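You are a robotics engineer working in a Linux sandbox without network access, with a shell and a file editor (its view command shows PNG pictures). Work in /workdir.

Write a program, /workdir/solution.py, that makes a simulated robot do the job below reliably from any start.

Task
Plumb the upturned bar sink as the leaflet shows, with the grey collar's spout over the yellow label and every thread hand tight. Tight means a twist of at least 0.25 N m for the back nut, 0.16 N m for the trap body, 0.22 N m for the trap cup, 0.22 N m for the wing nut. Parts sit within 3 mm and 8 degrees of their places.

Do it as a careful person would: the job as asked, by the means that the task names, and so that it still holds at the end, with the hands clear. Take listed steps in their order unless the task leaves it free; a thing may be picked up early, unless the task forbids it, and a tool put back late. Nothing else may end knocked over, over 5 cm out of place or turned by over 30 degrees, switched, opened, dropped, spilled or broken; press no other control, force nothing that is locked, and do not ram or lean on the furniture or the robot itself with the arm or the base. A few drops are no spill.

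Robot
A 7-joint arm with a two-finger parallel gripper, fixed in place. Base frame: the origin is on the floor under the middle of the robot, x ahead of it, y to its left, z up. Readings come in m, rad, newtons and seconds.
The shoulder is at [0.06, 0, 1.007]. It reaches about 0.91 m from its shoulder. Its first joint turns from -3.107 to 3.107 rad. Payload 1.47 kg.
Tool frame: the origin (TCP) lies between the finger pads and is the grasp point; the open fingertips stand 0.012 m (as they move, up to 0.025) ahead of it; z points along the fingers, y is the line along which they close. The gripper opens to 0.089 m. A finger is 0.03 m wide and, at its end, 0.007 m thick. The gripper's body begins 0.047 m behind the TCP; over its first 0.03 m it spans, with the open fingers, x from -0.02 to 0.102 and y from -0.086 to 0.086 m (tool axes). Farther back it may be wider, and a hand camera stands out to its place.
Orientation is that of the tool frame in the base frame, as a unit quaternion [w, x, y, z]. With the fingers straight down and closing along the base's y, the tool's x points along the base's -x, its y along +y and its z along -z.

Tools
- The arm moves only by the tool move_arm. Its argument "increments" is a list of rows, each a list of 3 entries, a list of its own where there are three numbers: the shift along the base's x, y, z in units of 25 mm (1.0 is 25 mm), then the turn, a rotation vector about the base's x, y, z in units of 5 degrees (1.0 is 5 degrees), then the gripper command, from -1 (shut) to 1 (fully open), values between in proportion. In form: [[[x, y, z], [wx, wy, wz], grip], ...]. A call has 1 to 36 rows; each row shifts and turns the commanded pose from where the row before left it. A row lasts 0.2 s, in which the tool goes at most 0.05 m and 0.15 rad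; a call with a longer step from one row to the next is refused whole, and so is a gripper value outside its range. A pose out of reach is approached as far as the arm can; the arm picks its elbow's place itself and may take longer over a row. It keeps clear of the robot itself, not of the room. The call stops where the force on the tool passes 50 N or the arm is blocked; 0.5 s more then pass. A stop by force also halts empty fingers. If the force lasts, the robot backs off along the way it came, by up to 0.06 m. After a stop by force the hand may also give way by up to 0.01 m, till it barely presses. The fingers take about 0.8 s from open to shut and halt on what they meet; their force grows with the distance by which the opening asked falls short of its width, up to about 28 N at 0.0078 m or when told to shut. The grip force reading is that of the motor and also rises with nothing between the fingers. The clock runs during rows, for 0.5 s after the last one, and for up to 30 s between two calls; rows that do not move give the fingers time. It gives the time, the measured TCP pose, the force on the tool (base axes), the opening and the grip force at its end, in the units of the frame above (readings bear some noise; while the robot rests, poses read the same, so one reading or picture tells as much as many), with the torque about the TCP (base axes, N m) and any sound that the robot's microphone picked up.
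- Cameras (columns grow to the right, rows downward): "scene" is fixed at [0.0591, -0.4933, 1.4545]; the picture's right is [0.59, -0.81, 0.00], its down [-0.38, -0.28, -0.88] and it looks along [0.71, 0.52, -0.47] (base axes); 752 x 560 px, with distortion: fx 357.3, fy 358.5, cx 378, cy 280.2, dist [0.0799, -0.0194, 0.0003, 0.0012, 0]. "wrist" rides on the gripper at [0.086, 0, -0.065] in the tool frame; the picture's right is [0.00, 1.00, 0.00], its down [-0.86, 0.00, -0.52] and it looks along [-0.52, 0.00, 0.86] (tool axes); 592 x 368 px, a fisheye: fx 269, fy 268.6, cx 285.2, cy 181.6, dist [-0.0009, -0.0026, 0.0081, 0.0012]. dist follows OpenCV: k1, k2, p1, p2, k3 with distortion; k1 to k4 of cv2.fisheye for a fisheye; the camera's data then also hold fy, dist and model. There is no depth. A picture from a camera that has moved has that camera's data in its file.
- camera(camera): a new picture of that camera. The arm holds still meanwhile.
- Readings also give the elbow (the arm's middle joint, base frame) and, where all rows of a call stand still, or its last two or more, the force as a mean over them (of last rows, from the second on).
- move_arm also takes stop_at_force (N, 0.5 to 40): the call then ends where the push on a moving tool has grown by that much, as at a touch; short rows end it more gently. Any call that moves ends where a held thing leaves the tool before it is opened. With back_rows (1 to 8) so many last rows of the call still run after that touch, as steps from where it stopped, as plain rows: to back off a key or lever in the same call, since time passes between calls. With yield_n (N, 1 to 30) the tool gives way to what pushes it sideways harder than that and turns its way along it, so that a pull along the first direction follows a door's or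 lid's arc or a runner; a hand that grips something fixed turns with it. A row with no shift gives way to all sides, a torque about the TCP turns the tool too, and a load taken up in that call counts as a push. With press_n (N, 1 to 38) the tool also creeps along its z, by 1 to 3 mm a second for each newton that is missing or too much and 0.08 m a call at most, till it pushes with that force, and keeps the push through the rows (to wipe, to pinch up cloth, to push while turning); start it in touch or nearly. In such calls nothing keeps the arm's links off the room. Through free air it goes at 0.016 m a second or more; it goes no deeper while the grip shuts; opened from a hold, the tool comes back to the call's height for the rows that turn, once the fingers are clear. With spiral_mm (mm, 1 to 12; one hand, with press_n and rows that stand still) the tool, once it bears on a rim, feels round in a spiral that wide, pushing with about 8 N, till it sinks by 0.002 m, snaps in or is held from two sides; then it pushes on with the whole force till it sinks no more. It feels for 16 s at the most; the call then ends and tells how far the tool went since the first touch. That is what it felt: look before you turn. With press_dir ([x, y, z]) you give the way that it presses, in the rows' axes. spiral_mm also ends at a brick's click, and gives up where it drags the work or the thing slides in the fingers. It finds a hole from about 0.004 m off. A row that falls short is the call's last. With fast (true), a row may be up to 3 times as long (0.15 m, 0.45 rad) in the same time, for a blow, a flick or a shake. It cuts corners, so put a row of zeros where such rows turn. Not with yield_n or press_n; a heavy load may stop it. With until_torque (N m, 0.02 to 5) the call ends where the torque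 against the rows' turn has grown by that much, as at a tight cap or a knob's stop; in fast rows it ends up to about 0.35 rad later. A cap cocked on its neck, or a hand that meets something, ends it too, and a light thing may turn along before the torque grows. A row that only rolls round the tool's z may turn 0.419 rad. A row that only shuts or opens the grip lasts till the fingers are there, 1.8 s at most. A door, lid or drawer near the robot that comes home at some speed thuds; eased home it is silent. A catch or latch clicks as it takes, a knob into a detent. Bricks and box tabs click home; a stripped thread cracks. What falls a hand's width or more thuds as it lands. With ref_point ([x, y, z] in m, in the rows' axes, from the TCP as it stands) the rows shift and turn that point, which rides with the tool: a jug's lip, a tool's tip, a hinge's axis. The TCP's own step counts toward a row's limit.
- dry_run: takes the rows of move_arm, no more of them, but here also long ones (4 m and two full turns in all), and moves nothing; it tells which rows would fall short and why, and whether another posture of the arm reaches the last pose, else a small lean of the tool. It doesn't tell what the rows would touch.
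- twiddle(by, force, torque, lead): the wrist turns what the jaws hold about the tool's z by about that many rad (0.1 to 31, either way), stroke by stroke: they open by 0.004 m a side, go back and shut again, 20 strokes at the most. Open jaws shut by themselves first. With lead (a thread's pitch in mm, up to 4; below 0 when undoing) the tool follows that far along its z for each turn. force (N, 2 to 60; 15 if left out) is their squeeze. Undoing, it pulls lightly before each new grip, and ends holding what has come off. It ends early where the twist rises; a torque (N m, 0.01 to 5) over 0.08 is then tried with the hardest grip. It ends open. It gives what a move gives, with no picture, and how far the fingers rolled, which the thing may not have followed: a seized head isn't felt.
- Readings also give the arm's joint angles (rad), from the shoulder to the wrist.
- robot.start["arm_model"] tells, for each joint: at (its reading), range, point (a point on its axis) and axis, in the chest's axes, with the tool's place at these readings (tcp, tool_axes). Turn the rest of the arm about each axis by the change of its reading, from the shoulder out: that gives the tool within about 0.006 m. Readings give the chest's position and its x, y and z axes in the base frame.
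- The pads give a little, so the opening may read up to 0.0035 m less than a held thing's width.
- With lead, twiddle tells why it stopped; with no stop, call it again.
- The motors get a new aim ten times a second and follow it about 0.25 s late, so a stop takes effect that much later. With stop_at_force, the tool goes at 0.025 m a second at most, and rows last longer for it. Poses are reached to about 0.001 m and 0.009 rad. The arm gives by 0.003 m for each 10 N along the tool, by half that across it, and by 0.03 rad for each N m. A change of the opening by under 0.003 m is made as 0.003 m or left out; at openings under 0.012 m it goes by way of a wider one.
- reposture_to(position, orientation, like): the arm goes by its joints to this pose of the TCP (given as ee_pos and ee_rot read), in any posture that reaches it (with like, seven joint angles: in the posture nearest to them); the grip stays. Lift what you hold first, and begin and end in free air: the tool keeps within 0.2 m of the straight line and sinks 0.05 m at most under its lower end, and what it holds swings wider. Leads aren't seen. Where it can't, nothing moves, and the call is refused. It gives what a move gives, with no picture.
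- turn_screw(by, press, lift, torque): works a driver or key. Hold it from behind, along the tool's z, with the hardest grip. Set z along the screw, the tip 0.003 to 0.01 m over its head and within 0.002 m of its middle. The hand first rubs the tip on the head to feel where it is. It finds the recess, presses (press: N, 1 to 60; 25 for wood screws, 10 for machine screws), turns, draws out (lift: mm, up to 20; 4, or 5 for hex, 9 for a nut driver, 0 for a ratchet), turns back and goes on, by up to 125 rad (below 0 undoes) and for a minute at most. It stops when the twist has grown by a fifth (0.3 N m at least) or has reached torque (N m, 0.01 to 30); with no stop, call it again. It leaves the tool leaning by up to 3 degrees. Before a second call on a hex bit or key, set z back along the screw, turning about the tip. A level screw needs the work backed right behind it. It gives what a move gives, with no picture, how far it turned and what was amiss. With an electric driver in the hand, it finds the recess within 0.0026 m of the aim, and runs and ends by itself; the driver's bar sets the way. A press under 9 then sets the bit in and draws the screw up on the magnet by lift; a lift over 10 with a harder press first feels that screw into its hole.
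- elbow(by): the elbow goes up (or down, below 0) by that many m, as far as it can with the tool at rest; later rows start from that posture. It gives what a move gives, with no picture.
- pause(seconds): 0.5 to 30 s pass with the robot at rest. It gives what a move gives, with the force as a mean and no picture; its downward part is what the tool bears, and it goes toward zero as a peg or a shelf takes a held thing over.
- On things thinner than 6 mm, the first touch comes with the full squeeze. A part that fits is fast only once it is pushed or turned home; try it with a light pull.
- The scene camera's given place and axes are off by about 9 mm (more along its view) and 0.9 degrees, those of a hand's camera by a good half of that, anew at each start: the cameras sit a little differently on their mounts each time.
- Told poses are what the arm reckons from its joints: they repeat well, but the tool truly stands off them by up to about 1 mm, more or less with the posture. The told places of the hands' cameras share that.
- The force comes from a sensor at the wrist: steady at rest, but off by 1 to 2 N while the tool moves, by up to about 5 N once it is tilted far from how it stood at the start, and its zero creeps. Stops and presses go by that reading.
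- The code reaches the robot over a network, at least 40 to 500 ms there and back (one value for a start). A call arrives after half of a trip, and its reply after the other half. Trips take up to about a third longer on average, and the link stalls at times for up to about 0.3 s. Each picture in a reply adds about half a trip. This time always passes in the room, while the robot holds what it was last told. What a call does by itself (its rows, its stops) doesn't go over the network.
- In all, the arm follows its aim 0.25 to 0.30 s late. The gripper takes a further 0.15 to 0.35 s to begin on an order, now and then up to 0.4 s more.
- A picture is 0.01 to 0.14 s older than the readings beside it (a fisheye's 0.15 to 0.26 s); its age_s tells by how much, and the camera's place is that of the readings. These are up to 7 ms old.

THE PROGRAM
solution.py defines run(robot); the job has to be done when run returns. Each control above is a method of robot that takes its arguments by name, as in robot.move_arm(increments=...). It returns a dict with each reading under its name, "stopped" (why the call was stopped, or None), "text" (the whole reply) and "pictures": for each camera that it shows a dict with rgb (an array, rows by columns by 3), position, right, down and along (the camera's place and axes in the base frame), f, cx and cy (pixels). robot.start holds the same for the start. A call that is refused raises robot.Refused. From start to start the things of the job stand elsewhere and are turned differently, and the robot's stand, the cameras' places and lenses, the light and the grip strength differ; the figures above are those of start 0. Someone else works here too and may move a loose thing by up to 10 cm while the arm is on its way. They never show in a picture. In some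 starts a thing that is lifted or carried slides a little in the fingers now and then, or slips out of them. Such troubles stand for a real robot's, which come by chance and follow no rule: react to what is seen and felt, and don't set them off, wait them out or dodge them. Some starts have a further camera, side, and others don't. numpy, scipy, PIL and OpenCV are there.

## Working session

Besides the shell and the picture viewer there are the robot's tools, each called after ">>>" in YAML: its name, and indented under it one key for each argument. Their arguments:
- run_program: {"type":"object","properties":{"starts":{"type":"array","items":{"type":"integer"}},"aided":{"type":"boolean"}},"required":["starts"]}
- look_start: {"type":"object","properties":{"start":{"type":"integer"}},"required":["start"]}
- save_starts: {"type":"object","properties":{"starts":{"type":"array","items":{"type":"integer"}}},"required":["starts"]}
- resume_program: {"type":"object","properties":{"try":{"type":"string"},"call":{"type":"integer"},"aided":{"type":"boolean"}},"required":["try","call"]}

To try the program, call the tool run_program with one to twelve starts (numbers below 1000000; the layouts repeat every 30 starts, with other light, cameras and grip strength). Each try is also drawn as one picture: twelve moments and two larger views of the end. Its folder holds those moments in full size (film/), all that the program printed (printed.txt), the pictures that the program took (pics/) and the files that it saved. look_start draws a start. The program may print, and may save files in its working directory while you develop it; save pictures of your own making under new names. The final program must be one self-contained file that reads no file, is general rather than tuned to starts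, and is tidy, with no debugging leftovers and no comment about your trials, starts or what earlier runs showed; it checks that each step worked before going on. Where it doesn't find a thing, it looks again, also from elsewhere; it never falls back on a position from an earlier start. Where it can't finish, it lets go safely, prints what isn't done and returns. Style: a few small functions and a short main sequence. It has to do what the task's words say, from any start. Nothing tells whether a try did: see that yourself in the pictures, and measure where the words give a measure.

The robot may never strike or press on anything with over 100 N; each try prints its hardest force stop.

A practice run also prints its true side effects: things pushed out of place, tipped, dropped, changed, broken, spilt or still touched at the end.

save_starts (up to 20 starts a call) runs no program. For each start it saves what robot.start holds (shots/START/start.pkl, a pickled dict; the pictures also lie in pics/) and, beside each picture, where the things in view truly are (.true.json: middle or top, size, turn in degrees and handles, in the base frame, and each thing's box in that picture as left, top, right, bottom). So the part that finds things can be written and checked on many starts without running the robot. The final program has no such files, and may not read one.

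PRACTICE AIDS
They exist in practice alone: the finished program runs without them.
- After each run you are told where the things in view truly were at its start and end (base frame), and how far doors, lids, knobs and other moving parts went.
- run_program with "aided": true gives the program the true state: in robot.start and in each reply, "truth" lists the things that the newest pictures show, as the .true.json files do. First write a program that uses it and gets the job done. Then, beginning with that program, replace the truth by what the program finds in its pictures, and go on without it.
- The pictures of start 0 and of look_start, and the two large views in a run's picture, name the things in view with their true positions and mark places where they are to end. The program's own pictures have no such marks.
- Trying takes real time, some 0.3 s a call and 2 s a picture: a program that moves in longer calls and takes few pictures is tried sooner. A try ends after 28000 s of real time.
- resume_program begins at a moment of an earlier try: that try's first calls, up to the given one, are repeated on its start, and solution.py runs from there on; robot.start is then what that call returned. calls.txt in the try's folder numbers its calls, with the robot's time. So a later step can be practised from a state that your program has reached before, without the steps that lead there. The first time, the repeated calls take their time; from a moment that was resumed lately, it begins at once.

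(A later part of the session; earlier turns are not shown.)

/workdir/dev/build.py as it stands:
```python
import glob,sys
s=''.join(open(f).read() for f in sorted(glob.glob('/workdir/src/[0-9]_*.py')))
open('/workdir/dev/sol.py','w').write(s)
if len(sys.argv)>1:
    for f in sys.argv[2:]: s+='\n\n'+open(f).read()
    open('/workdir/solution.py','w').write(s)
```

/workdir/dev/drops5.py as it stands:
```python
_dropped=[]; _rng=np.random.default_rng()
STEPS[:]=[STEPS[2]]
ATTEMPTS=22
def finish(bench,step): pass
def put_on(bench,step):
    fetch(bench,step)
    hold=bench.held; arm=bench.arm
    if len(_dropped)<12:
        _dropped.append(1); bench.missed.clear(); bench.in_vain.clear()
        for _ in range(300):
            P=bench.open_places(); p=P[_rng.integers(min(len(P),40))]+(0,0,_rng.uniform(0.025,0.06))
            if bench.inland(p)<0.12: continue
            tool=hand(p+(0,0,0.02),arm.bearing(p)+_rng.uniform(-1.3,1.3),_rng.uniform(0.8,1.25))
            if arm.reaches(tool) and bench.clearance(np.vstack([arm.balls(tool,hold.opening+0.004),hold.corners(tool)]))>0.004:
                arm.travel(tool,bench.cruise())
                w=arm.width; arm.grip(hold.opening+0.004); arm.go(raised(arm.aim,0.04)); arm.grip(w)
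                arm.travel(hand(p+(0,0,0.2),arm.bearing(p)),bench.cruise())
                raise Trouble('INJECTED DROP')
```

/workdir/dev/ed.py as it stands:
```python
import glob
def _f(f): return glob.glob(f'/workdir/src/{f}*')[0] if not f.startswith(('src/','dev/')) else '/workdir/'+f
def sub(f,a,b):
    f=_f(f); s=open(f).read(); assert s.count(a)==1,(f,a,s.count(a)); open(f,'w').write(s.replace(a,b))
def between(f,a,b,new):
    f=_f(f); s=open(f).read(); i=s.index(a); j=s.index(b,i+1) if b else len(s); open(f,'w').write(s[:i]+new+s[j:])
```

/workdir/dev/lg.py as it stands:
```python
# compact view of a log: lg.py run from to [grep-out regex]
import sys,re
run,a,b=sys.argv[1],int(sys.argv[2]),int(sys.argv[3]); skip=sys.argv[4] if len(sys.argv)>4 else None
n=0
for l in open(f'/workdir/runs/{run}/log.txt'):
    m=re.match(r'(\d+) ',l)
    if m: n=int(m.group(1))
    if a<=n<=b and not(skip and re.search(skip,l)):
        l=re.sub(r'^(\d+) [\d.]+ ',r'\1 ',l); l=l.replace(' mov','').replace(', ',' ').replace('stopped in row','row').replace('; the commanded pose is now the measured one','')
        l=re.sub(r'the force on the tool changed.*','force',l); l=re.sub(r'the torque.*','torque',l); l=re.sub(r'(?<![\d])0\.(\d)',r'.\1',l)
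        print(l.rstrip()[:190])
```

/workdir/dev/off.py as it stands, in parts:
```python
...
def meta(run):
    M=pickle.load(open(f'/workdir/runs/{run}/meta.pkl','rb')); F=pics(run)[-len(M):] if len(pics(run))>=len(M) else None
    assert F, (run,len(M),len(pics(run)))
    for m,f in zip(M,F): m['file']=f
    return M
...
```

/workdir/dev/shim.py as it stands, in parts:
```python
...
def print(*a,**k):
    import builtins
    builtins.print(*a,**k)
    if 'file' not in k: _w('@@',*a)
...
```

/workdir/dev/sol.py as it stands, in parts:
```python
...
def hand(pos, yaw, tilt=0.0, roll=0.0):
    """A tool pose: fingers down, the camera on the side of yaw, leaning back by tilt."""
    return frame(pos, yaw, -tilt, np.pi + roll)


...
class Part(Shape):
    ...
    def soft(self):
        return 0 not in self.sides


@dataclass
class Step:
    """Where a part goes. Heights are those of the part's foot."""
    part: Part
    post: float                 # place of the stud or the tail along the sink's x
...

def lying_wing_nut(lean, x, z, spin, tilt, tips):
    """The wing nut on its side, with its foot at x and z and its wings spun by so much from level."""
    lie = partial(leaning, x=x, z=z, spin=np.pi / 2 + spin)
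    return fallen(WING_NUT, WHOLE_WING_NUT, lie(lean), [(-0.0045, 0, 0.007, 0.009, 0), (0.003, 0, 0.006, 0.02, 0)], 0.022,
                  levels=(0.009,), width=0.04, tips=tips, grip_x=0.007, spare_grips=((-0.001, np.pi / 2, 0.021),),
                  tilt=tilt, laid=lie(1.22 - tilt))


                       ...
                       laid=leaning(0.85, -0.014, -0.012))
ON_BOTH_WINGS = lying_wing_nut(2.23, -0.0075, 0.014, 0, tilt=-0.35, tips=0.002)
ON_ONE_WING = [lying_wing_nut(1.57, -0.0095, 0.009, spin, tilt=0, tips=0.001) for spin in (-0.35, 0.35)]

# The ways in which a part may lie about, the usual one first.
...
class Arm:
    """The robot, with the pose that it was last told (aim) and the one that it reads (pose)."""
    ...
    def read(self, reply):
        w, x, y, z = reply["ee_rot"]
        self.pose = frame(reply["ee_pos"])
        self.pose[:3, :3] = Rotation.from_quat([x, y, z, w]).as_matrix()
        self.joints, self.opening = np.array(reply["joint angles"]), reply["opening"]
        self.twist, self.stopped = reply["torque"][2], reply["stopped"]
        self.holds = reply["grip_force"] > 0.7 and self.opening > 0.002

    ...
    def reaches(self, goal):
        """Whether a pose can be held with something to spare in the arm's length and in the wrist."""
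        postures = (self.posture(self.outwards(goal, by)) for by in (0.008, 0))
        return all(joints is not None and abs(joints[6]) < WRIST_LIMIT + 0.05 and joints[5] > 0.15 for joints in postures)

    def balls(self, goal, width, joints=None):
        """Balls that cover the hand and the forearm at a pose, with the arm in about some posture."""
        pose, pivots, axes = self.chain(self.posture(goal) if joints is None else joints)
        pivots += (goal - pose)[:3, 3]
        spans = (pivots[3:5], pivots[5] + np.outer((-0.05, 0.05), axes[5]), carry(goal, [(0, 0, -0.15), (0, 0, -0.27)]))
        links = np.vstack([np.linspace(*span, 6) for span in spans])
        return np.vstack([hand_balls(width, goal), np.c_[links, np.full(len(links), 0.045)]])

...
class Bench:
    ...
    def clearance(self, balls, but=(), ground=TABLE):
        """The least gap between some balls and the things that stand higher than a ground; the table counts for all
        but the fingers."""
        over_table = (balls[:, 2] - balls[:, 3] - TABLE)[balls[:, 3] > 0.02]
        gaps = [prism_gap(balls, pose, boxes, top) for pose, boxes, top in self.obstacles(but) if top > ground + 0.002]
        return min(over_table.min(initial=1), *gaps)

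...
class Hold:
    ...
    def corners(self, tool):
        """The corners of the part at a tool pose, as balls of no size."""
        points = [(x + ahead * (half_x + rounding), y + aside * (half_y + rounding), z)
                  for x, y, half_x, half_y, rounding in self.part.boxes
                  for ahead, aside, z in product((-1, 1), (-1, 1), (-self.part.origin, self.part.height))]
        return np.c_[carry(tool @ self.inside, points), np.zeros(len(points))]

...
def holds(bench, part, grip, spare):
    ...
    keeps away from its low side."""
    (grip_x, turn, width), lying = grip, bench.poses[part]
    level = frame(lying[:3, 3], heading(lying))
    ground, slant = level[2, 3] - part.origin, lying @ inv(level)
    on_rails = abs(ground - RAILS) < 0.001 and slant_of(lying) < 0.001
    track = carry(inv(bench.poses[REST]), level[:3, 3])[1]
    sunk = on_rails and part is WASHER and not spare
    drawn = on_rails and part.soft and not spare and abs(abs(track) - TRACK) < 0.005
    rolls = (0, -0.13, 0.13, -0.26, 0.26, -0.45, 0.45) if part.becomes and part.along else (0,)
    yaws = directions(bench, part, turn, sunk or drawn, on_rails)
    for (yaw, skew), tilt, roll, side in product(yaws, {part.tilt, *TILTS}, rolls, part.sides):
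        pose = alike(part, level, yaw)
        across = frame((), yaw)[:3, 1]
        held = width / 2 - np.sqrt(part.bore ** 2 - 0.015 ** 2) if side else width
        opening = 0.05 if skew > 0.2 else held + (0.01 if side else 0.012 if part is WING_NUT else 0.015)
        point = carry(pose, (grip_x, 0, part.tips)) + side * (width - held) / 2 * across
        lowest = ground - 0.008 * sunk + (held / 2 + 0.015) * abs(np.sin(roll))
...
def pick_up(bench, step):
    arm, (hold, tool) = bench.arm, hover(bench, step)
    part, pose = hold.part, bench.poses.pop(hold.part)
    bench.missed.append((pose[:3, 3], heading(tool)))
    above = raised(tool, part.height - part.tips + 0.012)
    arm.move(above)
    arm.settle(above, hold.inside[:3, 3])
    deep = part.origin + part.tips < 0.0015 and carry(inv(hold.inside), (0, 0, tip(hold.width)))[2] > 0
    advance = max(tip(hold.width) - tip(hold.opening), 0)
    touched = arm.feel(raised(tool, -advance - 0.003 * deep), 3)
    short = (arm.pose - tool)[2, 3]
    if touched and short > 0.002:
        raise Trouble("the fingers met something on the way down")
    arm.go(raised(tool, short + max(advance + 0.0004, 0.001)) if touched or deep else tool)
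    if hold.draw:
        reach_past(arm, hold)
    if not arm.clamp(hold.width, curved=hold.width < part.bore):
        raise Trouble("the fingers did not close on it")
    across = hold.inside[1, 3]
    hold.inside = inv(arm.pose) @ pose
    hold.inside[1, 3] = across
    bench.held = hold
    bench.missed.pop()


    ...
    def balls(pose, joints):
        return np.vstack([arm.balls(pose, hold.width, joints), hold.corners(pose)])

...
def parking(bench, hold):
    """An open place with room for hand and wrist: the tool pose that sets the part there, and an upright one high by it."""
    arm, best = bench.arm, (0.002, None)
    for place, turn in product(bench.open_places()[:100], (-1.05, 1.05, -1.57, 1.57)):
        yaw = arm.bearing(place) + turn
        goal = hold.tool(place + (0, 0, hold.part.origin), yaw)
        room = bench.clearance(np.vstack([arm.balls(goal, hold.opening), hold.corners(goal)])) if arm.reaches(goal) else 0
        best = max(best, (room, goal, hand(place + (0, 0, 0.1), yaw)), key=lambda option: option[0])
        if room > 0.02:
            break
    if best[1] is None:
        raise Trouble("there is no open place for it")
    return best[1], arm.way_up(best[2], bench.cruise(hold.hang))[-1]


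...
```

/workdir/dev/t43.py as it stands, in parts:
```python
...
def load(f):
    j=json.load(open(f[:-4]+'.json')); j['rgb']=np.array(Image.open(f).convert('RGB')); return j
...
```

>>> run_program:
  starts: [501,502,503,504]
  aided: true

```text
start 501: the program ran to its end; ended at 2200 s after 1040 calls; force stops 0; side effects: none; picture: runs/077_start501/film.png
truly, at the start (base frame, m): bar sink middle [0.623, 0.105, 0.818], turned 6.0 degrees; black gasket middle [0.513, 0.384, 0.758], turned -93.0 degrees; overflow collar middle [0.723, 0.516, 0.749], turned 148.0 degrees; black gasket middle [0.509, 0.308, 0.758], turned -93.0 degrees; dip tube middle [0.841, -0.117, 0.777], turned -134.0 degrees; red seal middle [0.589, 0.38, 0.758], turned -93.0 degrees; blue washer middle [0.585, 0.304, 0.758], turned -93.0 degrees; clamp disc middle [0.49, -0.174, 0.744], turned 163.0 degrees; back nut middle [0.687, 0.385, 0.746], turned -69.0 degrees; trap body middle [0.594, -0.142, 0.765], turned -100.0 degrees; trap cup middle [0.627, -0.315, 0.768], turned 64.0 degrees; wing nut middle [0.686, -0.076, 0.75], turned 173.0 degrees; seal rest middle [0.549, 0.344, 0.748], turned -93.0 degrees
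truly, at the end (base frame, m): bar sink middle [0.623, 0.105, 0.818], turned 6.0 degrees; black gasket middle [0.513, 0.384, 0.758], turned -93.0 degrees; overflow collar middle [0.723, 0.516, 0.749], turned 148.0 degrees; black gasket middle [0.509, 0.308, 0.758], turned -93.0 degrees; dip tube middle [0.841, -0.117, 0.777], turned -134.0 degrees; red seal middle [0.589, 0.38, 0.758], turned -93.0 degrees; blue washer middle [0.585, 0.304, 0.758], turned -93.0 degrees; clamp disc middle [0.49, -0.174, 0.744], turned 163.0 degrees; back nut middle [0.687, 0.385, 0.746], turned -69.0 degrees; trap body middle [0.594, -0.142, 0.765], turned -100.0 degrees; trap cup middle [0.627, -0.315, 0.768], turned 64.0 degrees; wing nut middle [0.709, -0.219, 0.748], turned 118.0 degrees
wing nut: INJECTED DROP
wing nut: INJECTED DROP
wing nut: it slipped out of the fingers
wing nut: INJECTED DROP
wing nut: the fingers did not close on it
wing nut: the fingers did not close on it
wing nut: the fingers did not close on it
wing nut: the fingers did not close on it
wing nut: INJECTED DROP
wing nut: INJECTED DROP
wing nut: INJECTED DROP
wing nut: INJECTED DROP
wing nut: the fingers did not close on it
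wing nut: the fingers did not close on it
wing nut: the fingers did not close on it
All parts are fitted.

start 502: the program ran to its end; ended at 2231 s after 1156 calls; force stops 0; side effects: none; picture: runs/077_start502/film.png
truly, at the start (base frame, m): bar sink middle [0.615, 0.149, 0.818], turned 166.0 degrees; black gasket middle [0.523, 0.425, 0.758], turned -52.0 degrees; overflow collar middle [0.738, 0.363, 0.749], turned 84.0 degrees; black gasket middle [0.57, 0.365, 0.758], turned -52.0 degrees; dip tube middle [0.505, -0.224, 0.777], turned -34.0 degrees; red seal middle [0.583, 0.471, 0.758], turned -52.0 degrees; blue washer middle [0.63, 0.411, 0.758], turned -52.0 degrees; clamp disc middle [0.691, -0.238, 0.744], turned 16.0 degrees; back nut middle [0.769, 0.479, 0.746], turned 179.0 degrees; trap body middle [0.665, -0.114, 0.765], turned -29.0 degrees; trap cup middle [0.513, -0.079, 0.768], turned 55.0 degrees; wing nut middle [0.555, -0.17, 0.75], turned 16.0 degrees; seal rest middle [0.576, 0.418, 0.748], turned -52.0 degrees
truly, at the end (base frame, m): bar sink middle [0.615, 0.149, 0.818], turned 166.0 degrees; black gasket middle [0.523, 0.425, 0.758], turned -52.0 degrees; overflow collar middle [0.738, 0.363, 0.749], turned 84.0 degrees; black gasket middle [0.57, 0.365, 0.758], turned -52.0 degrees; dip tube middle [0.505, -0.224, 0.777], turned -34.0 degrees; red seal middle [0.583, 0.471, 0.758], turned -52.0 degrees; blue washer middle [0.63, 0.411, 0.758], turned -52.0 degrees; clamp disc middle [0.691, -0.238, 0.744], turned 16.0 degrees; back nut middle [0.769, 0.479, 0.746], turned 179.0 degrees; trap body middle [0.665, -0.114, 0.765], turned -29.0 degrees; trap cup middle [0.513, -0.079, 0.768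], turned 55.0 degrees; wing nut middle [0.631, -0.361, 0.75], turned -96.0 degrees
wing nut: INJECTED DROP
wing nut: the lift was stopped (stopped in row 1: the held thing left the tool; the commanded pose is now the measured one)
wing nut: the hand did not get through (stopped in row 1: the held thing left the tool; the commanded pose is now the measured one)
wing nut: a move was stopped (the held thing left the tool; the commanded pose is now the measured one)
wing nut: INJECTED DROP
wing nut: the fingers did not close on it
wing nut: the fingers did not close on it
wing nut: the fingers did not close on it
wing nut: INJECTED DROP
wing nut: INJECTED DROP
wing nut: INJECTED DROP
wing nut: INJECTED DROP
wing nut: INJECTED DROP
wing nut: INJECTED DROP
wing nut: INJECTED DROP
wing nut: INJECTED DROP
wing nut: INJECTED DROP
All parts are fitted.

start 503: the program ran to its end; ended at 634 s after 316 calls; force stops 0; side effects: none; picture: runs/077_start503/film.png
truly, at the start (base frame, m): bar sink middle [0.516, 0.094, 0.818], turned -91.0 degrees; black gasket middle [0.436, 0.383, 0.758], turned -93.0 degrees; overflow collar middle [0.726, 0.197, 0.749], turned 95.0 degrees; black gasket middle [0.432, 0.307, 0.758], turned -93.0 degrees; dip tube middle [0.641, -0.275, 0.777], turned -109.0 degrees; red seal middle [0.512, 0.379, 0.758], turned -93.0 degrees; blue washer middle [0.508, 0.303, 0.758], turned -93.0 degrees; clamp disc middle [0.551, -0.306, 0.744], turned 62.0 degrees; back nut middle [0.609, 0.366, 0.746], turned 122.0 degrees; trap body middle [0.671, -0.127, 0.765], turned 157.0 degrees; trap cup middle [0.433, -0.17, 0.768], turned 82.0 degrees; wing nut middle [0.518, -0.164, 0.75], turned -79.0 degrees; seal rest middle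 [0.472, 0.343, 0.748], turned -93.0 degrees
truly, at the end (base frame, m): bar sink middle [0.516, 0.094, 0.818], turned -91.0 degrees; black gasket middle [0.436, 0.383, 0.758], turned -93.0 degrees; overflow collar middle [0.726, 0.197, 0.749], turned 95.0 degrees; black gasket middle [0.432, 0.307, 0.758], turned -93.0 degrees; dip tube middle [0.641, -0.275, 0.777], turned -109.0 degrees; red seal middle [0.512, 0.379, 0.758], turned -93.0 degrees; clamp disc middle [0.551, -0.306, 0.744], turned 62.0 degrees; back nut middle [0.609, 0.366, 0.746], turned 122.0 degrees; trap body middle [0.671, -0.127, 0.765], turned 157.0 degrees; trap cup middle [0.433, -0.17, 0.768], turned 82.0 degrees; wing nut middle [0.598, -0.425, 0.748], turned -30.0 degrees
wing nut: INJECTED DROP
wing nut: INJECTED DROP
wing nut: the fingers did not close on it
wing nut: the fingers did not close on it
wing nut: the fingers did not close on it
All parts are fitted.

start 504: the program ran to its end; ended at 1610 s after 782 calls; force stops 0; side effects: none; picture: runs/077_start504/film.png
truly, at the start (base frame, m): bar sink middle [0.495, 0.125, 0.818], turned -90.0 degrees; black gasket middle [0.395, 0.429, 0.758], turned -92.0 degrees; overflow collar middle [0.725, 0.239, 0.749], turned 69.0 degrees; black gasket middle [0.392, 0.353, 0.758], turned -92.0 degrees; dip tube middle [0.689, -0.157, 0.777], turned 7.0 degrees; red seal middle [0.471, 0.426, 0.758], turned -92.0 degrees; blue washer middle [0.468, 0.35, 0.758], turned -92.0 degrees; clamp disc middle [0.69, 0.077, 0.744], turned -68.0 degrees; back nut middle [0.745, 0.43, 0.746], turned 62.0 degrees; trap body middle [0.597, -0.083, 0.765], turned 178.0 degrees; trap cup middle [0.577, -0.23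, 0.768], turned -125.0 degrees; wing nut middle [0.677, 0.004, 0.75], turned -83.0 degrees; seal rest middle [0.432, 0.389, 0.748], turned -92.0 degrees
truly, at the end (base frame, m): bar sink middle [0.495, 0.125, 0.818], turned -90.0 degrees; black gasket middle [0.395, 0.429, 0.758], turned -92.0 degrees; overflow collar middle [0.725, 0.239, 0.749], turned 69.0 degrees; black gasket middle [0.392, 0.353, 0.758], turned -92.0 degrees; dip tube middle [0.689, -0.157, 0.777], turned 7.0 degrees; red seal middle [0.471, 0.426, 0.758], turned -92.0 degrees; blue washer middle [0.468, 0.35, 0.758], turned -92.0 degrees; clamp disc middle [0.69, 0.077, 0.744], turned -68.0 degrees; back nut middle [0.745, 0.43, 0.746], turned 62.0 degrees; trap body middle [0.597, -0.083, 0.765], turned 178.0 degrees; trap cup middle [0.577, -0.23, 0.768], turned -125.0 degrees; wing nut middle [0.682, -0.304, 0.748], turned -2.0 degrees
wing nut: INJECTED DROP
wing nut: INJECTED DROP
wing nut: INJECTED DROP
wing nut: INJECTED DROP
wing nut: INJECTED DROP
wing nut: INJECTED DROP
wing nut: INJECTED DROP
wing nut: INJECTED DROP
wing nut: the fingers did not close on it
wing nut: the fingers did not close on it
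wing nut: the fingers did not close on it
All parts are fitted.
```

```bash
cd /workdir; for d in runs/077_*; do echo $d; grep -h "## took wing\|^@@" $d/log.txt | sed 's/## took.*tilt /t/; s/@@ wing nut: INJECTED DROP/|/; s/@@ wing nut: //' | cut -c1-40 | tr '\n' ' '; echo; done
```

```text
runs/077_start501
t0 | t0 | t128 t128 it slipped out of the fingers t0 | the fingers did not close on it the fingers did not close on it t128 the fingers did not close on it the fingers did not close on it t128 t128 t0 | t90 t0 | t0 | t128 t127 t0 | t127 the fingers did not close on it the fingers did not close on it the fingers did not close on it @@ All parts are fitted. 
runs/077_start502
t0 | t90 the lift was stopped (stopped in row 1:  the hand did not get through (stopped in t128 t0 a move was stopped (the held thing left  t90 t0 | the fingers did not close on it t128 the fingers did not close on it the fingers did not close on it t128 t127 t0 | t0 | t0 | t0 | t128 t128 t0 | t127 t0 | t0 | t0 | t128 t128 t0 | t128 t0 @@ All parts are fitted. 
runs/077_start503
t0 | t0 | t128 the fingers did not close on it the fingers did not close on it the fingers did not close on it @@ All parts are fitted. 
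runs/077_start504
t0 | t0 | t128 t0 | t90 t0 | t0 | t90 t90 t0 | t128 t0 | t139 t127 t0 | t128 the fingers did not close on it the fingers did not close on it the fingers did not close on it @@ All parts are fitted. 
```

```bash
cd /workdir; for d in runs/077_*; do echo $d; python3 - $d <<'E'
import sys,re
L=open(sys.argv[1]+'/log.txt').read().split('\n')
loc=None;feel=None
for i,l in enumerate(L):
    if l.startswith('## locate'): loc=l
    if 'pick_up>feel' in l: feel=l
    if 'pick_up>grip' in l and not loc.endswith('tilt 0'):
        c=lambda s: re.sub(r'(?<![\d])0\.(\d)',r'.\1',s).replace(', ',' ')
        print(c(l.split()[0]+' '+re.sub(r'## locate wing nut score=\S+ | slant=0.0|all=.*ERR','',loc)+' | '+re.sub(r'.*mov \[\S+ \S+ ','',feel)[:7]+(' STOP' if 'STOP' in feel else '')+' '+re.sub(r'.*mov \[\S+ \S+ | j\S+| y\S+| T\S+','',l)))
E
done
```

```text
runs/077_start501
157 share=.56 form=1  [-.4 -1.1  2. ] 86.9 tilt 128 | .7649] .7671] t0 F[-.4 .6 .0] o.0403 g27.3 
182 share=.71 form=1  [-.2 -1.9  2. ] 91.4 tilt 128 | .7667] .7691] t20 F[-.6 .9 .2] o.0403 g27.9 
285 share=.6 form=1  [ .3 -1.4  2. ] 90.1 tilt 128 | .7754] .7776] t25 F[-.8 1.3 .3] o.0288 g.2 
332 share=.59 form=1  [-.1 -.7  2. ] 86.5 tilt 128 | .7757] .7774] t25 F[-.9 1.5 -.3] o.0288 g.0 
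379 share=.61 form=1  [ .8 -.6  2. ] 89.5 tilt 128 | .7674] .7695] t8 F[-.9 .9 .0] o.0408 g27.8 
411 share=.62 form=1  [.7 .2 2. ] 91.0 tilt 128 | .7718] .7738] t21 F[-.2 .6 .5] o.0296 g.4 
454 share=.59 form=1  [ .9 -.1  2. ] 88.7 tilt 128 | .7714] .7735] t21 F[-.2 .4 .4] o.0291 g.0 
501 share=.58 form=1  [ .2 -1.   2. ] 87.5 tilt 128 | .7646] .7665] t0 F[-.6 .9 .2] o.0403 g27.0 
530 share=.66 form=1  [ .2 -2.   2. ] 90.9 tilt 128 | .7673] .7696] t20 F[-.7 1.4 .5] o.04 g27.6 
625 share=.74 form=2  [ .6 -1.3  1. ] -85.7 tilt 90 | .7628] STOP .7652] t0 F[-.9 .9 .5] o.0392 g24.6 
769 share=.6 form=1  [-0.  -1.3  2. ] 90.8 tilt 128 | .7646] .7667] t0 F[-.7 1.2 .1] o.04 g26.3 
793 share=.51 form=1  [ 1.4 -.8  2. ] 89.5 tilt 128 | .7671] .7692] t20 F[-.9 1.3 .3] o.04 g27.3 
889 share=.8 form=1  [.1 .3 2. ] -90.5 tilt 128 | .7682] .7703] t7 F[-.9 1.7 -.3] o.0408 g27.8 
914 share=.6 form=1  [-.1 -.8  2. ] -90.8 tilt 128 | .7718] .7736] t21 F[-.7 2.3 -.6] o.0291 g.0 
957 share=.55 form=1  [ .3 -.3  2. ] -90.1 tilt 128 | .771]  .7737] t22 F[-.7 2.3 -.3] o.0291 g.0 
1001 share=.57 form=1  [ .5 -.6  2. ] -92.3 tilt 128 | .7714] .774] t21 F[-.5 1.9 -.4] o.0291 g.1 
runs/077_start502
110 share=.8 form=2  [-.7 -.5  1. ] 92.6 tilt 90 | .7619] STOP .7648] t0 F[.5 .3 .9] o.0392 g23.2 
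156 share=.8 form=1  [ .2 -2.3  2. ] 90.9 tilt 128 | .7675] .7696] t20 F[.7 -.1 .6] o.04 g25.9 
231 share=.71 form=2  [-1.3  .5  1. ] -87.0 tilt 90 | .762]  STOP .7647] t0 F[.7 .3 .1] o.0396 g25.3 
312 share=.63 form=1  [-.6  1.1  2. ] 89.4 tilt 128 | .7749] .778] t25 F[.0 -.3 .2] o.0292 g.4 
359 share=.77 form=1  [-.1 -.2  2. ] 89.9 tilt 128 | .7648] .7677] t0 F[.3 -.2 .0] o.04 g26.6 
389 share=.73 form=1  [-.3 -.6  2. ] 91.0 tilt 128 | .7711] .7733] t21 F[.7 -.9 .6] o.0289 g.2 
429 share=.68 form=1  [-.4 -1.2  2. ] 90.7 tilt 128 | .7757] .7776] t25 F[.6 -.7 .9] o.0289 g.0 
468 share=.68 form=1  [-.1 -0.   2. ] 89.6 tilt 128 | .7641] .7666] t0 F[.2 -.5 .4] o.04 g27.8 
494 share=.64 form=1  [ .5 -1.1  2. ] 91.0 tilt 128 | .7668] .7692] t20 F[.6 -.5 .9] o.04 g27.4 
721 share=.72 form=1  [-1.8  1.3  2. ] 90.4 tilt 128 | .7646] .7666] t0 F[.5 -.2 .6] o.04 g26.6 
742 share=.79 form=1  [-.2  1.2  2. ] 89.6 tilt 128 | .7673] .7697] t20 F[-.1 -.1 .5] o.04 g28.1 
820 share=.52 form=1  [-1.3  .3  2. ] -86.8 tilt 128 | .7668] .7699] t20 F[-.3 .3 1.3] o.04 g27.6 
1009 share=.74 form=1  [-1.2  .4  2. ] -89.7 tilt 128 | .7644] .7665] t0 F[-.2 -.3 1.2] o.04 g26.5 
1032 share=.8 form=1  [-.1  .7  2. ] -89.9 tilt 128 | .767]  .7694] t20 F[-.2 -.5 .8] o.04 g27.6 
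1109 share=.72 form=1  [ .4 -0.   2. ] 89.8 tilt 128 | .7676] .7697] t20 F[-.3 -.2 .8] o.04 g28.0 
runs/077_start503
154 share=.72 form=1  [-.1  .8  2. ] -89.9 tilt 128 | .7648] .7668] t5 F[.0 -.1 .0] o.04 g26.8 
181 share=.64 form=1  [.3 1.7 2. ] -91.4 tilt 128 | .7717] .7741] t21 F[.1 1.0 .7] o.0288 g.1 
225 share=.59 form=1  [.3 2.1 2. ] -89.9 tilt 128 | .772]  .7738] t21 F[.1 .6 .5] o.0288 g.1 
277 share=.66 form=1  [.3 .8 2. ] -90.3 tilt 128 | .7714] .7736] t21 F[.1 1.0 .7] o.0288 g.0 
runs/077_start504
146 share=.8 form=1  [ 1.3 -.4  2. ] -89.5 tilt 128 | .7673] .7697] t20 F[.2 .5 -.2] o.0402 g27.6 
220 share=.76 form=2  [ .4 -.1  1. ] -86.6 tilt 90 | .7625] STOP .7646] t0 F[-.3 -.4 .4] o.0394 g24.3 
338 share=.76 form=3  [ 1.9 -.5  1. ] -89.3 tilt 90 | .767]  STOP .768] t10 F[.2 -.3 -.6] o.0199 g26.2 
364 share=.72 form=3  [0.  .1 1. ] -93.3 tilt 90 | .7623] .7651] t0 F[.0 -.1 -.3] o.0398 g23.8 
439 share=.66 form=1  [ 1.  -.3  2. ] 91.4 tilt 128 | .767]  .7693] t20 F[.3 -.4 -.5] o.0406 g27.6 
516 share=.5 form=1  [ .1 -.6  2. ] 91.2 tilt 128 | .7668] .7676] t0 F[-.4 .4 2.0] o.0203 g26.0 
540 share=.72 form=1  [1.3 .2 2. ] 88.8 tilt 128 | .7673] .7693] t20 F[.2 .0 .1] o.0402 g26.9 
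627 share=.71 form=1  [-.4 -.1  2. ] -88.9 tilt 128 | .7646] .7668] t0 F[.3 -.3 .1] o.0402 g26.7 
653 share=.74 form=1  [-.1  .2  2. ] -89.8 tilt 128 | .7714] .7737] t21 F[.8 -.5 -.4] o.0293 g.4 
696 share=.79 form=1  [.3 .9 2. ] -89.9 tilt 128 | .7712] .7735] t21 F[.5 -.4 -.4] o.0293 g.2 
743 share=.75 form=1  [.4 1.4 2. ] -90.2 tilt 128 | .7714] .7738] t21 F[.6 -.6 -.4] o.0293 g.2 
```

```bash
cd /workdir; cat > dev/p.py <<'E'
from ed import *
sub('1_','def lying_wing_nut(lean, x, z, spin, tilt, tips):','def lying_wing_nut(lean, x, z, spin=0.0, tilt=0.0):')
sub('1_','width=0.04, tips=tips,','width=0.04, tips=0.001,')
sub('1_','''ON_BOTH_WINGS = lying_wing_nut(2.23, -0.0075, 0.014, 0, tilt=-0.35, tips=0.002)
ON_ONE_WING = [lying_wing_nut(1.57, -0.0095, 0.009, spin, tilt=0, tips=0.001) for spin in (-0.35, 0.35)]
''','''ON_BOTH_WINGS = lying_wing_nut(2.23, -0.0075, 0.014, tilt=-0.35)
ON_ONE_WING = [lying_wing_nut(1.57, -0.0095, 0.009, spin) for spin in (-0.35, 0.35)]
''')
sub('1_','''        return 0 not in self.sides
''','''        return 0 not in self.sides

    @property
    def low(self):
        """Whether the fingertips have to come right down to what it lies on."""
        return self.origin + self.tips < 0.0015
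''')
sub('5_','deep = part.origin + part.tips < 0.0015 and carry','deep = part.low and carry')
sub('5_','if part.becomes and part.along else (0,)','if part.becomes and part.along and not part.low else (0,)')
sub('5_','''        room = bench.clearance(np.vstack([arm.balls(goal, hold.opening), hold.corners(goal)])) if arm.reaches(goal) else 0
        best = max(best, (room, goal, hand(place + (0, 0, 0.1), yaw)), key=lambda option: option[0])
''','''        above = place + (0, 0, 0.1)
        if not arm.reaches(goal) or not arm.reaches(hand(above, yaw, hold.part.tilt)):
            continue
        room = bench.clearance(np.vstack([arm.balls(goal, hold.opening), hold.corners(goal)]))
        best = max(best, (room, goal, hand(above, yaw)), key=lambda option: option[0])
''')
E
cd dev; python3 p.py; cd ..; python3 dev/build.py x dev/shim.py dev/drops5.py; python3 - <<'E'
import sys,pickle
sys.path.insert(0,'/workdir/dev')
from sol import *
for s in (0,1,5,11,21):
    class R: start=pickle.load(open(f'/workdir/shots/{s}/start.pkl','rb'))
    a=Arm(R)
    print(s,[[max(r for r in np.arange(0.5,0.8,0.005) if a.reaches(hand((0.06+r,0,0.84),t,tilt))).round(3) for t in (-1.05,1.57)] for tilt in (0,-0.35)], a.reaches(hand((0.42,0,0.84),1.05)))
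E
```

```text
0 [[np.float64(0.71), np.float64(0.71)], [np.float64(0.66), np.float64(0.705)]] True
1 [[np.float64(0.71), np.float64(0.71)], [np.float64(0.66), np.float64(0.705)]] True
5 [[np.float64(0.71), np.float64(0.71)], [np.float64(0.665), np.float64(0.705)]] True
11 [[np.float64(0.71), np.float64(0.71)], [np.float64(0.665), np.float64(0.705)]] True
21 [[np.float64(0.71), np.float64(0.71)], [np.float64(0.665), np.float64(0.705)]] True
```

>>> run_program:
  starts: [501,502,503,504]
  aided: true

```text
start 501: the program ran to its end; ended at 2327 s after 1101 calls; force stops 0; side effects: none; picture: runs/078_start501/film.png
truly, at the start (base frame, m): bar sink middle [0.623, 0.105, 0.818], turned 6.0 degrees; black gasket middle [0.513, 0.384, 0.758], turned -93.0 degrees; overflow collar middle [0.723, 0.516, 0.749], turned 148.0 degrees; black gasket middle [0.509, 0.308, 0.758], turned -93.0 degrees; dip tube middle [0.841, -0.117, 0.777], turned -134.0 degrees; red seal middle [0.589, 0.38, 0.758], turned -93.0 degrees; blue washer middle [0.585, 0.304, 0.758], turned -93.0 degrees; clamp disc middle [0.49, -0.174, 0.744], turned 163.0 degrees; back nut middle [0.687, 0.385, 0.746], turned -69.0 degrees; trap body middle [0.594, -0.142, 0.765], turned -100.0 degrees; trap cup middle [0.627, -0.315, 0.768], turned 64.0 degrees; wing nut middle [0.686, -0.076, 0.75], turned 173.0 degrees; seal rest middle [0.549, 0.344, 0.748], turned -93.0 degrees
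truly, at the end (base frame, m): bar sink middle [0.623, 0.105, 0.818], turned 6.0 degrees; black gasket middle [0.513, 0.384, 0.758], turned -93.0 degrees; overflow collar middle [0.723, 0.516, 0.749], turned 148.0 degrees; black gasket middle [0.509, 0.308, 0.758], turned -93.0 degrees; dip tube middle [0.841, -0.117, 0.777], turned -134.0 degrees; red seal middle [0.589, 0.38, 0.758], turned -93.0 degrees; blue washer middle [0.585, 0.304, 0.758], turned -93.0 degrees; clamp disc middle [0.49, -0.174, 0.744], turned 163.0 degrees; back nut middle [0.687, 0.385, 0.746], turned -69.0 degrees; trap body middle [0.592, -0.142, 0.765], turned -100.0 degrees; trap cup middle [0.627, -0.315, 0.768], turned 64.0 degrees; wing nut middle [0.539, -0.419, 0.75], turned -104.0 degrees
wing nut: INJECTED DROP
wing nut: the lift was stopped (stopped in row 3: the held thing left the tool; the commanded pose is now the measured one)
wing nut: INJECTED DROP
wing nut: INJECTED DROP
wing nut: INJECTED DROP
wing nut: INJECTED DROP
wing nut: the hand did not get through (stopped in row 5: the force on the tool changed by as much as was asked; the commanded pose now lies on the row's line, as far along as the tool got)
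wing nut: the hand did not get through (stopped in row 2: the held thing left the tool; the commanded pose is now the measured one)
wing nut: INJECTED DROP
wing nut: INJECTED DROP
wing nut: INJECTED DROP
wing nut: INJECTED DROP
wing nut: INJECTED DROP
wing nut: no hold fits its place
All parts are fitted.

start 502: the program ran to its end; ended at 1090 s after 580 calls; force stops 0; side effects: stopper nut on the floor; picture: runs/078_start502/film.png
truly, at the start (base frame, m): bar sink middle [0.615, 0.149, 0.818], turned 166.0 degrees; black gasket middle [0.523, 0.425, 0.758], turned -52.0 degrees; overflow collar middle [0.738, 0.363, 0.749], turned 84.0 degrees; black gasket middle [0.57, 0.365, 0.758], turned -52.0 degrees; dip tube middle [0.505, -0.224, 0.777], turned -34.0 degrees; red seal middle [0.583, 0.471, 0.758], turned -52.0 degrees; blue washer middle [0.63, 0.411, 0.758], turned -52.0 degrees; clamp disc middle [0.691, -0.238, 0.744], turned 16.0 degrees; back nut middle [0.769, 0.479, 0.746], turned 179.0 degrees; trap body middle [0.665, -0.114, 0.765], turned -29.0 degrees; trap cup middle [0.513, -0.079, 0.768], turned 55.0 degrees; wing nut middle [0.555, -0.17, 0.75], turned 16.0 degrees; seal rest middle [0.576, 0.418, 0.748], turned -52.0 degrees
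truly, at the end (base frame, m): bar sink middle [0.615, 0.149, 0.818], turned 166.0 degrees; black gasket middle [0.523, 0.425, 0.758], turned -52.0 degrees; overflow collar middle [0.738, 0.363, 0.749], turned 84.0 degrees; black gasket middle [0.57, 0.365, 0.758], turned -52.0 degrees; dip tube middle [0.505, -0.224, 0.777], turned -34.0 degrees; red seal middle [0.583, 0.471, 0.758], turned -52.0 degrees; blue washer middle [0.63, 0.411, 0.758], turned -52.0 degrees; clamp disc middle [0.691, -0.238, 0.744], turned 16.0 degrees; back nut middle [0.769, 0.479, 0.746], turned 179.0 degrees; trap body middle [0.665, -0.114, 0.765], turned -29.0 degrees; trap cup middle [0.513, -0.079, 0.768], turned 55.0 degrees; wing nut middle [0.924, -0.624, 0.008], turned 154.0 degrees
wing nut: INJECTED DROP
wing nut: INJECTED DROP
wing nut: INJECTED DROP
wing nut: INJECTED DROP
wing nut: INJECTED DROP
wing nut: INJECTED DROP
wing nut: a move was stopped (the held thing left the tool; the commanded pose is now the measured one)
wing nut: the hand did not get through (stopped in row 5: the force on the tool changed by as much as was asked; the commanded pose now lies on the row's line, as far along as the tool got)
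wing nut: INJECTED DROP
wing nut: the hand did not get through (stopped in row 2: the held thing left the tool; the commanded pose is now the measured one)
All parts are fitted.

start 503: the program ran to its end; ended at 2286 s after 1107 calls; force stops 0; side effects: none; picture: runs/078_start503/film.png
truly, at the start (base frame, m): bar sink middle [0.516, 0.094, 0.818], turned -91.0 degrees; black gasket middle [0.436, 0.383, 0.758], turned -93.0 degrees; overflow collar middle [0.726, 0.197, 0.749], turned 95.0 degrees; black gasket middle [0.432, 0.307, 0.758], turned -93.0 degrees; dip tube middle [0.641, -0.275, 0.777], turned -109.0 degrees; red seal middle [0.512, 0.379, 0.758], turned -93.0 degrees; blue washer middle [0.508, 0.303, 0.758], turned -93.0 degrees; clamp disc middle [0.551, -0.306, 0.744], turned 62.0 degrees; back nut middle [0.609, 0.366, 0.746], turned 122.0 degrees; trap body middle [0.671, -0.127, 0.765], turned 157.0 degrees; trap cup middle [0.433, -0.17, 0.768], turned 82.0 degrees; wing nut middle [0.518, -0.164, 0.75], turned -79.0 degrees; seal rest middle [0.472, 0.343, 0.748], turned -93.0 degrees
truly, at the end (base frame, m): bar sink middle [0.516, 0.094, 0.818], turned -91.0 degrees; black gasket middle [0.436, 0.383, 0.758], turned -93.0 degrees; overflow collar middle [0.726, 0.197, 0.749], turned 95.0 degrees; black gasket middle [0.432, 0.307, 0.758], turned -93.0 degrees; dip tube middle [0.641, -0.275, 0.777], turned -109.0 degrees; red seal middle [0.512, 0.379, 0.758], turned -93.0 degrees; clamp disc middle [0.551, -0.306, 0.744], turned 62.0 degrees; back nut middle [0.609, 0.366, 0.746], turned 122.0 degrees; trap body middle [0.681, -0.121, 0.765], turned 132.0 degrees; trap cup middle [0.433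, -0.17, 0.768], turned 82.0 degrees; wing nut middle [0.57, -0.421, 0.75], turned 77.0 degrees
wing nut: INJECTED DROP
wing nut: INJECTED DROP
wing nut: INJECTED DROP
wing nut: a move was stopped (the held thing left the tool; the commanded pose is now the measured one)
wing nut: a move was stopped (the held thing left the tool; the commanded pose is now the measured one)
wing nut: INJECTED DROP
wing nut: INJECTED DROP
wing nut: INJECTED DROP
wing nut: INJECTED DROP
wing nut: INJECTED DROP
wing nut: INJECTED DROP
wing nut: INJECTED DROP
wing nut: INJECTED DROP
All parts are fitted.

start 504: the program ran to its end; ended at 1113 s after 522 calls; force stops 0; side effects: none; picture: runs/078_start504/film.png
truly, at the start (base frame, m): bar sink middle [0.495, 0.125, 0.818], turned -90.0 degrees; black gasket middle [0.395, 0.429, 0.758], turned -92.0 degrees; overflow collar middle [0.725, 0.239, 0.749], turned 69.0 degrees; black gasket middle [0.392, 0.353, 0.758], turned -92.0 degrees; dip tube middle [0.689, -0.157, 0.777], turned 7.0 degrees; red seal middle [0.471, 0.426, 0.758], turned -92.0 degrees; blue washer middle [0.468, 0.35, 0.758], turned -92.0 degrees; clamp disc middle [0.69, 0.077, 0.744], turned -68.0 degrees; back nut middle [0.745, 0.43, 0.746], turned 62.0 degrees; trap body middle [0.597, -0.083, 0.765], turned 178.0 degrees; trap cup middle [0.577, -0.23, 0.768], turned -125.0 degrees; wing nut middle [0.677, 0.004, 0.75], turned -83.0 degrees; seal rest middle [0.432, 0.389, 0.748], turned -92.0 degrees
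truly, at the end (base frame, m): bar sink middle [0.495, 0.125, 0.818], turned -90.0 degrees; black gasket middle [0.395, 0.429, 0.758], turned -92.0 degrees; overflow collar middle [0.725, 0.239, 0.749], turned 69.0 degrees; black gasket middle [0.392, 0.353, 0.758], turned -92.0 degrees; dip tube middle [0.689, -0.157, 0.777], turned 7.0 degrees; red seal middle [0.471, 0.426, 0.758], turned -92.0 degrees; blue washer middle [0.468, 0.35, 0.758], turned -92.0 degrees; clamp disc middle [0.69, 0.077, 0.744], turned -68.0 degrees; back nut middle [0.745, 0.43, 0.746], turned 62.0 degrees; trap body middle [0.597, -0.083, 0.765], turned 178.0 degrees; trap cup middle [0.577, -0.23, 0.768], turned -125.0 degrees; wing nut middle [0.768, -0.054, 0.749], turned -107.0 degrees; waste leaflet middle [0.882, 0.096, 0.873], turned -90.0 degrees
wing nut: INJECTED DROP
wing nut: INJECTED DROP
wing nut: INJECTED DROP
wing nut: INJECTED DROP
wing nut: INJECTED DROP
wing nut: INJECTED DROP
All parts are fitted.
```

```bash
cd /workdir; for d in runs/078_*; do echo $d; grep -h "## took wing\|^@@" $d/log.txt | sed 's/## took.*tilt /t/; s/@@ wing nut: INJECTED DROP/|/; s/@@ wing nut: //' | cut -c1-40 | tr '\n' ' '; echo; done
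```

```text
runs/078_start501
t0 | t128 the lift was stopped (stopped in row 3:  t128 t0 | t0 | t0 | t0 | t0 the hand did not get through (stopped in t0 the hand did not get through (stopped in t0 | t128 t128 t0 | t0 | t0 | t0 | t90 t90 t90 t90 t90 t90 no hold fits its place t90 t90 t0 @@ All parts are fitted. 
runs/078_start502
t0 | t0 | t0 | t0 | t0 | t0 | t136 a move was stopped (the held thing left  t90 t0 the hand did not get through (stopped in t0 | t0 the hand did not get through (stopped in @@ All parts are fitted. 
runs/078_start503
t0 | t127 t127 t0 | t0 | t128 t128 a move was stopped (the held thing left  t90 t0 a move was stopped (the held thing left  t90 t90 t0 | t0 t0 | t1 t0 | t0 | t128 t128 t0 | t128 t128 t0 | t0 | t127 t128 t0 | t90 t0 @@ All parts are fitted. 
runs/078_start504
t0 | t0 | t128 t128 t0 | t128 t0 | t0 t0 | t91 t89 t0 | @@ All parts are fitted. 
```

```bash
cd /workdir; n=$(grep -B3 "no hold fits" runs/078_start501/log.txt | grep -o "^[0-9]*" | tail -1); python3 dev/lg.py 078_start501 $((n-150)) $((n+100)) | grep "locate\|pick_up>grip\|set_aside>feel\|^@@" | sed 's/all=.*at/at/; s/score=[^ ]* //; s/F\[.*\] //' | cut -c1-150; echo; n=$(grep -B3 "the hand did not get" runs/078_start502/log.txt | grep -o "^[0-9]*" | tail -1); python3 dev/lg.py 078_start502 $((n-3)) $n | cut -c1-170; echo; python3 dev/lg.py 078_start504 470 530 'survey>|survey cam|## survey [^w]|travel' | sed 's/all=.*at/at/' | cut -c1-160; python3 - <<'E'
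import pickle
M=pickle.load(open('/workdir/runs/078_start503/meta.pkl','rb')); last=None
for m in M:
    for t in m['truth']:
        if t['name']=='trap body':
            if (t['centre'],t['yaw'])!=last: print(pn if last else '',m['n'],t['centre'],t['yaw'])
            last=(t['centre'],t['yaw']); pn=m['n']
E
```

```text
## locate wing nut share=.54 slant=.0 form=3 at [ .7015 -.1558  .74  ] yaw 175.0 ERR [ 1.5 -.8  1. ] 93.0 tilt 90
867 pick_up>pick_up>grip [.6943 -.156 .7653] y-.09 t0 j-.17 T.02 o.0397 g24.3
874 set_aside>feel [.7173 -.0538 .7652] y-1.14 t0 j1.05 T.02 o.0392 g22.6 STOP row 18: force
## locate wing nut share=.55 slant=.0 form=3 at [ .7194 -.0615  .74  ] yaw 115.9 ERR [ .4 -1.5  1. ] 91.9 tilt 90
894 pick_up>pick_up>grip [.7149 -.0555 .7651] y-1.12 t0 j1.02 T.02 o.0397 g25.9
899 set_aside>feel [.7173 -.0534 .7651] y-1.14 t0 j1.05 T.02 o.0397 g26.2 STOP row 18: force
## locate wing nut share=.58 slant=.0 form=3 at [ .7203 -.0605  .74  ] yaw 117.4 ERR [ 1.3 -1.5  1. ] 92.4 tilt 90
916 pick_up>pick_up>grip [.7165 -.0543 .7655] y-1.09 t0 j1.00 T.04 o.0392 g24.2
921 set_aside>feel [.7167 -.0538 .7653] y-1.14 t0 j1.05 T.03 o.0392 g24.6 STOP row 18: force
## locate wing nut share=.49 slant=.0 form=3 at [ .7211 -.0605  .74  ] yaw 118.9 ERR [ 3.1 -1.5  1. ] 93.9 tilt 90
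940 pick_up>pick_up>grip [.7172 -.0551 .7652] y-1.07 t0 j.98 T.03 o.0392 g25.3
945 set_aside>feel [.7179 -.0543 .7653] y-1.14 t0 j1.04 T.03 o.0384 g22.6 STOP row 18: force
## locate wing nut share=.57 slant=.0 form=3 at [ .7196 -.0605  .74  ] yaw 117.1 ERR [ .6 -1.5  1. ] 92.1 tilt 90
966 pick_up>pick_up>grip [.7163 -.0543 .7659] y-1.10 t0 j1.01 T.03 o.0397 g25.0
971 set_aside>feel [.7178 -.0538 .7658] y-1.15 t0 j1.05 T.03 o.0397 g25.8 STOP row 18: force
## locate wing nut share=.47 slant=.0 form=3 at [ .721  -.0603  .74  ] yaw 117.5 ERR [ 2.  -1.3  1. ] 93.5 tilt 90
990 pick_up>pick_up>grip [.718 -.0539 .7653] y-1.10 t0 j1.01 T.03 o.0392 g24.7
995 set_aside>feel [.7167 -.054 .7653] y-1.14 t0 j1.04 T.04 o.0392 g24.7 STOP row 18: force
@@ wing nut: no hold fits its place
## locate wing nut share=.53 slant=.0 form=3 at [ .7196 -.0603  .74  ] yaw 117.7 ERR [ 1.6 -1.3  1. ] 92.7 tilt 90
1036 pick_up>pick_up>grip [.7161 -.0543 .7654] y-1.09 t0 j1.00 T.02 o.04 g26.4
1042 set_aside>feel [.7218 -.1433 .7652] y-1.79 t0 j1.58 T.02 o.0397 g26.5 STOP row 18: force
## locate wing nut share=.66 slant=.0 form=3 at [ .7208 -.1497  .74  ] yaw 72.9 ERR [ .8 -.7  1. ] 86.9 tilt 90
1060 pick_up>pick_up>grip [.7226 -.1425 .7656] y1.27 t0 j-1.49 T.01 o.0392 g24.0
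1070 set_aside>feel [.5312 -.4226 .7646] y.34 t70 j-2.52 T-.09 o.0392 g24.5 STOP row 17: force
## locate wing nut share=.7 slant=.0 form=0 at [ .538  -.4225  .74  ] yaw 129.8 ERR [ 1.  -1.5  0. ] -177.2 tilt 0
1084 pick_up>pick_up>grip [.5382 -.4226 .7695] y-.88 t0 j.14 T.03 o.0179 g25.4
1091 withdraw>free_hand>set_aside>feel [.5395 -.4202 .7696] y-1.77 t0 j1.03 T.04 o.0179 g25.3 STOP row 18: force
@@ All parts are fitted.

554 travel [.6148 -.3035 .9716] y-1.19 t0 j.67 F[.5 -.3 .5] T-.01 o.0181 g27.1
555 travel [.5509 -.2682 .9714] y-1.19 t0 j.67 F[.6 -.3 .7] T-.01 o.0181 g27.7
556 travel rep [.5402 -.3599 .9715] y-1.73 t57 j2.02 F[.8 -1.4 2.0] T-.15 o.0181 g27.8
557 travel [.5399 -.3602 .9285] y-1.73 t57 j2.10 F[.7 -1.2 1.8] T-.11 o.0059 g.0 STOP row 2: the held thing left the tool heard: thud
@@ wing nut: the hand did not get through (row 2: the held thing left the tool)

473 pick_up>pick_up>hover camera
## locate wing nut score=.61 share=.75 slant=.0 form=0 at [ .5978 -.3902  .74  ] yaw 127.6 ERR [ .8 -.2  0. ] -3.4 tilt 0
474 pick_up>pick_up [.5978 -.39 .7973] y-.92 t0 j.26 F[.0 -.2 -.2] T.01 o.03 g.0
475 pick_up>pick_up>feel [.5978 -.3907 .7695] y-.92 t0 j.26 F[.2 -.2 -.3] T.0 o.03 g.1
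476 pick_up>pick_up [.5978 -.3907 .7696] y-.92 t0 j.26 F[.2 -.2 -.4] T.0 o.03 g.1
477 pick_up>pick_up>grip [.5978 -.3907 .7696] y-.92 t0 j.26 F[.1 -.2 -.3] T.0 o.0179 g25.5
478 pick_up camera
## took wing nut  at [ .5976 -.3904  .74  ] yaw -52.4 ERR [ .6 -.4 -0. ] 176.6 tilt 0
485 grip [.72 -.0304 .7989] y.18 t59 j-2.62 F[1.1 -.5 -.7] T.11 o.0339 g.0
486  [.7193 -.0302 .8387] y.19 t59 j-2.55 F[.8 -.4 -1.1] T.09 o.0339 g.0
487 grip [.7198 -.03 .8392] y.18 t59 j-2.55 F[1.0 -.5 -.8] T.1 o.0059 g.0
@@ wing nut: INJECTED DROP
## survey wing nut score=.61 form=1 at [ .771 -.026  .74 ] yaw -22.0 ERR [0. 1. 1.] 91.0 tilt 90
## survey wing nut score=.37 form=1 at [ .771 -.026  .74 ] yaw -22.0 ERR [0. 1. 1.] 91.0 tilt 90
## rake wing nut  at [ .771 -.026  .74 ] yaw .0 ERR [0. 1. 1.] 113.0 tilt 90
517 seek>rake>feel [.7566 .0181 .7735] y-.22 t22 j.41 F[.3 -.6 -.2] T.03 o.0 g21.8
518 seek>rake>feel [.745 -.0377 .7752] y-.22 t22 j.31 F[.2 .0 1.2] T.03 o.0 g21.9 STOP row 22: force
519 seek>rake [.7462 -.0307 .7835] y-.22 t22 j.32 F[.5 -.3 -.4] T.01 o.0 g22.4
520 note camera
## fitted wing nut  bar sink [.495 .125 .818] -90.0 0 | wing nut [.768 -.054 .749] -107.0 90 t=1109.5 n=520
521 withdraw [.7459 -.0304 1.0053] y-.22 t22 j.24 F[.4 -.4 -1.0] T.03 o.0 g21.9
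522 withdraw [.6923 -.0281 1.0058] y-.22 t22 j.26 F[.4 -.2 -.4] T.0 o.0 g22.1
@@ All parts are fitted.
 3 [0.671, -0.127, 0.765] 157.0
365 374 [0.681, -0.121, 0.765] 132.0
```

```bash
cd /workdir; python3 dev/lg.py 078_start503 364 375 '## survey [^w]' | sed 's/all=.*at/at/' | cut -c1-170
```

```text
364 pick_up>pick_up>grip [.54 -.4217 .7693] y-1.16 t0 j.42 F[.1 -.3 .0] T-.02 o.018 g27.1
365 pick_up camera
## took wing nut  at [ .54   -.4217  .74  ] yaw -66.5 ERR [ 1.   .3 -0. ] -176.5 tilt 0
366 travel [.5397 -.4218 .8399] y-1.16 t0 j.43 F[.5 -.4 .0] T-.02 o.018 g26.8
367 travel [.5392 -.4214 .9095] y-1.16 t0 j.43 F[.1 -.2 -.4] T-.03 o.018 g27.2
368 travel [.5396 -.4212 .9717] y-1.16 t0 j.43 F[.4 -.3 .0] T-.03 o.018 g27.3
369 travel [.48 -.3693 .9718] y-1.16 t0 j.43 F[.2 -.2 .0] T-.03 o.0176 g26.5
370 travel rep [.57 -.1504 .9715] y.80 t54 j-2.05 F[.8 2.1 1.1] T-.12 o.0073 g.0 STOP the held thing left the tool heard: thud
@@ wing nut: ae was stopped (the held thing left the tool)
371 survey>travel [.5698 -.1504 1.0402] y.80 t54 j-1.90 F[.7 1.7 1.3] T-.1 o.0073 g.1
372 survey>travel rep [.4391 -.2432 1.0402] y-.57 t0 j-.00 F[.3 -.1 .1] T-.03 o.0073 g.0
373 survey>travel [.4393 -.243 1.0403] y-.57 t0 j-.01 F[.3 -.1 .0] T-.03 o.0073 g.1
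374 survey camera
375 survey>travel rep [.5064 .0586 1.0402] y.13 t0 j-.00 F[.1 -.4 .3] T-.03 o.0073 g.1
```

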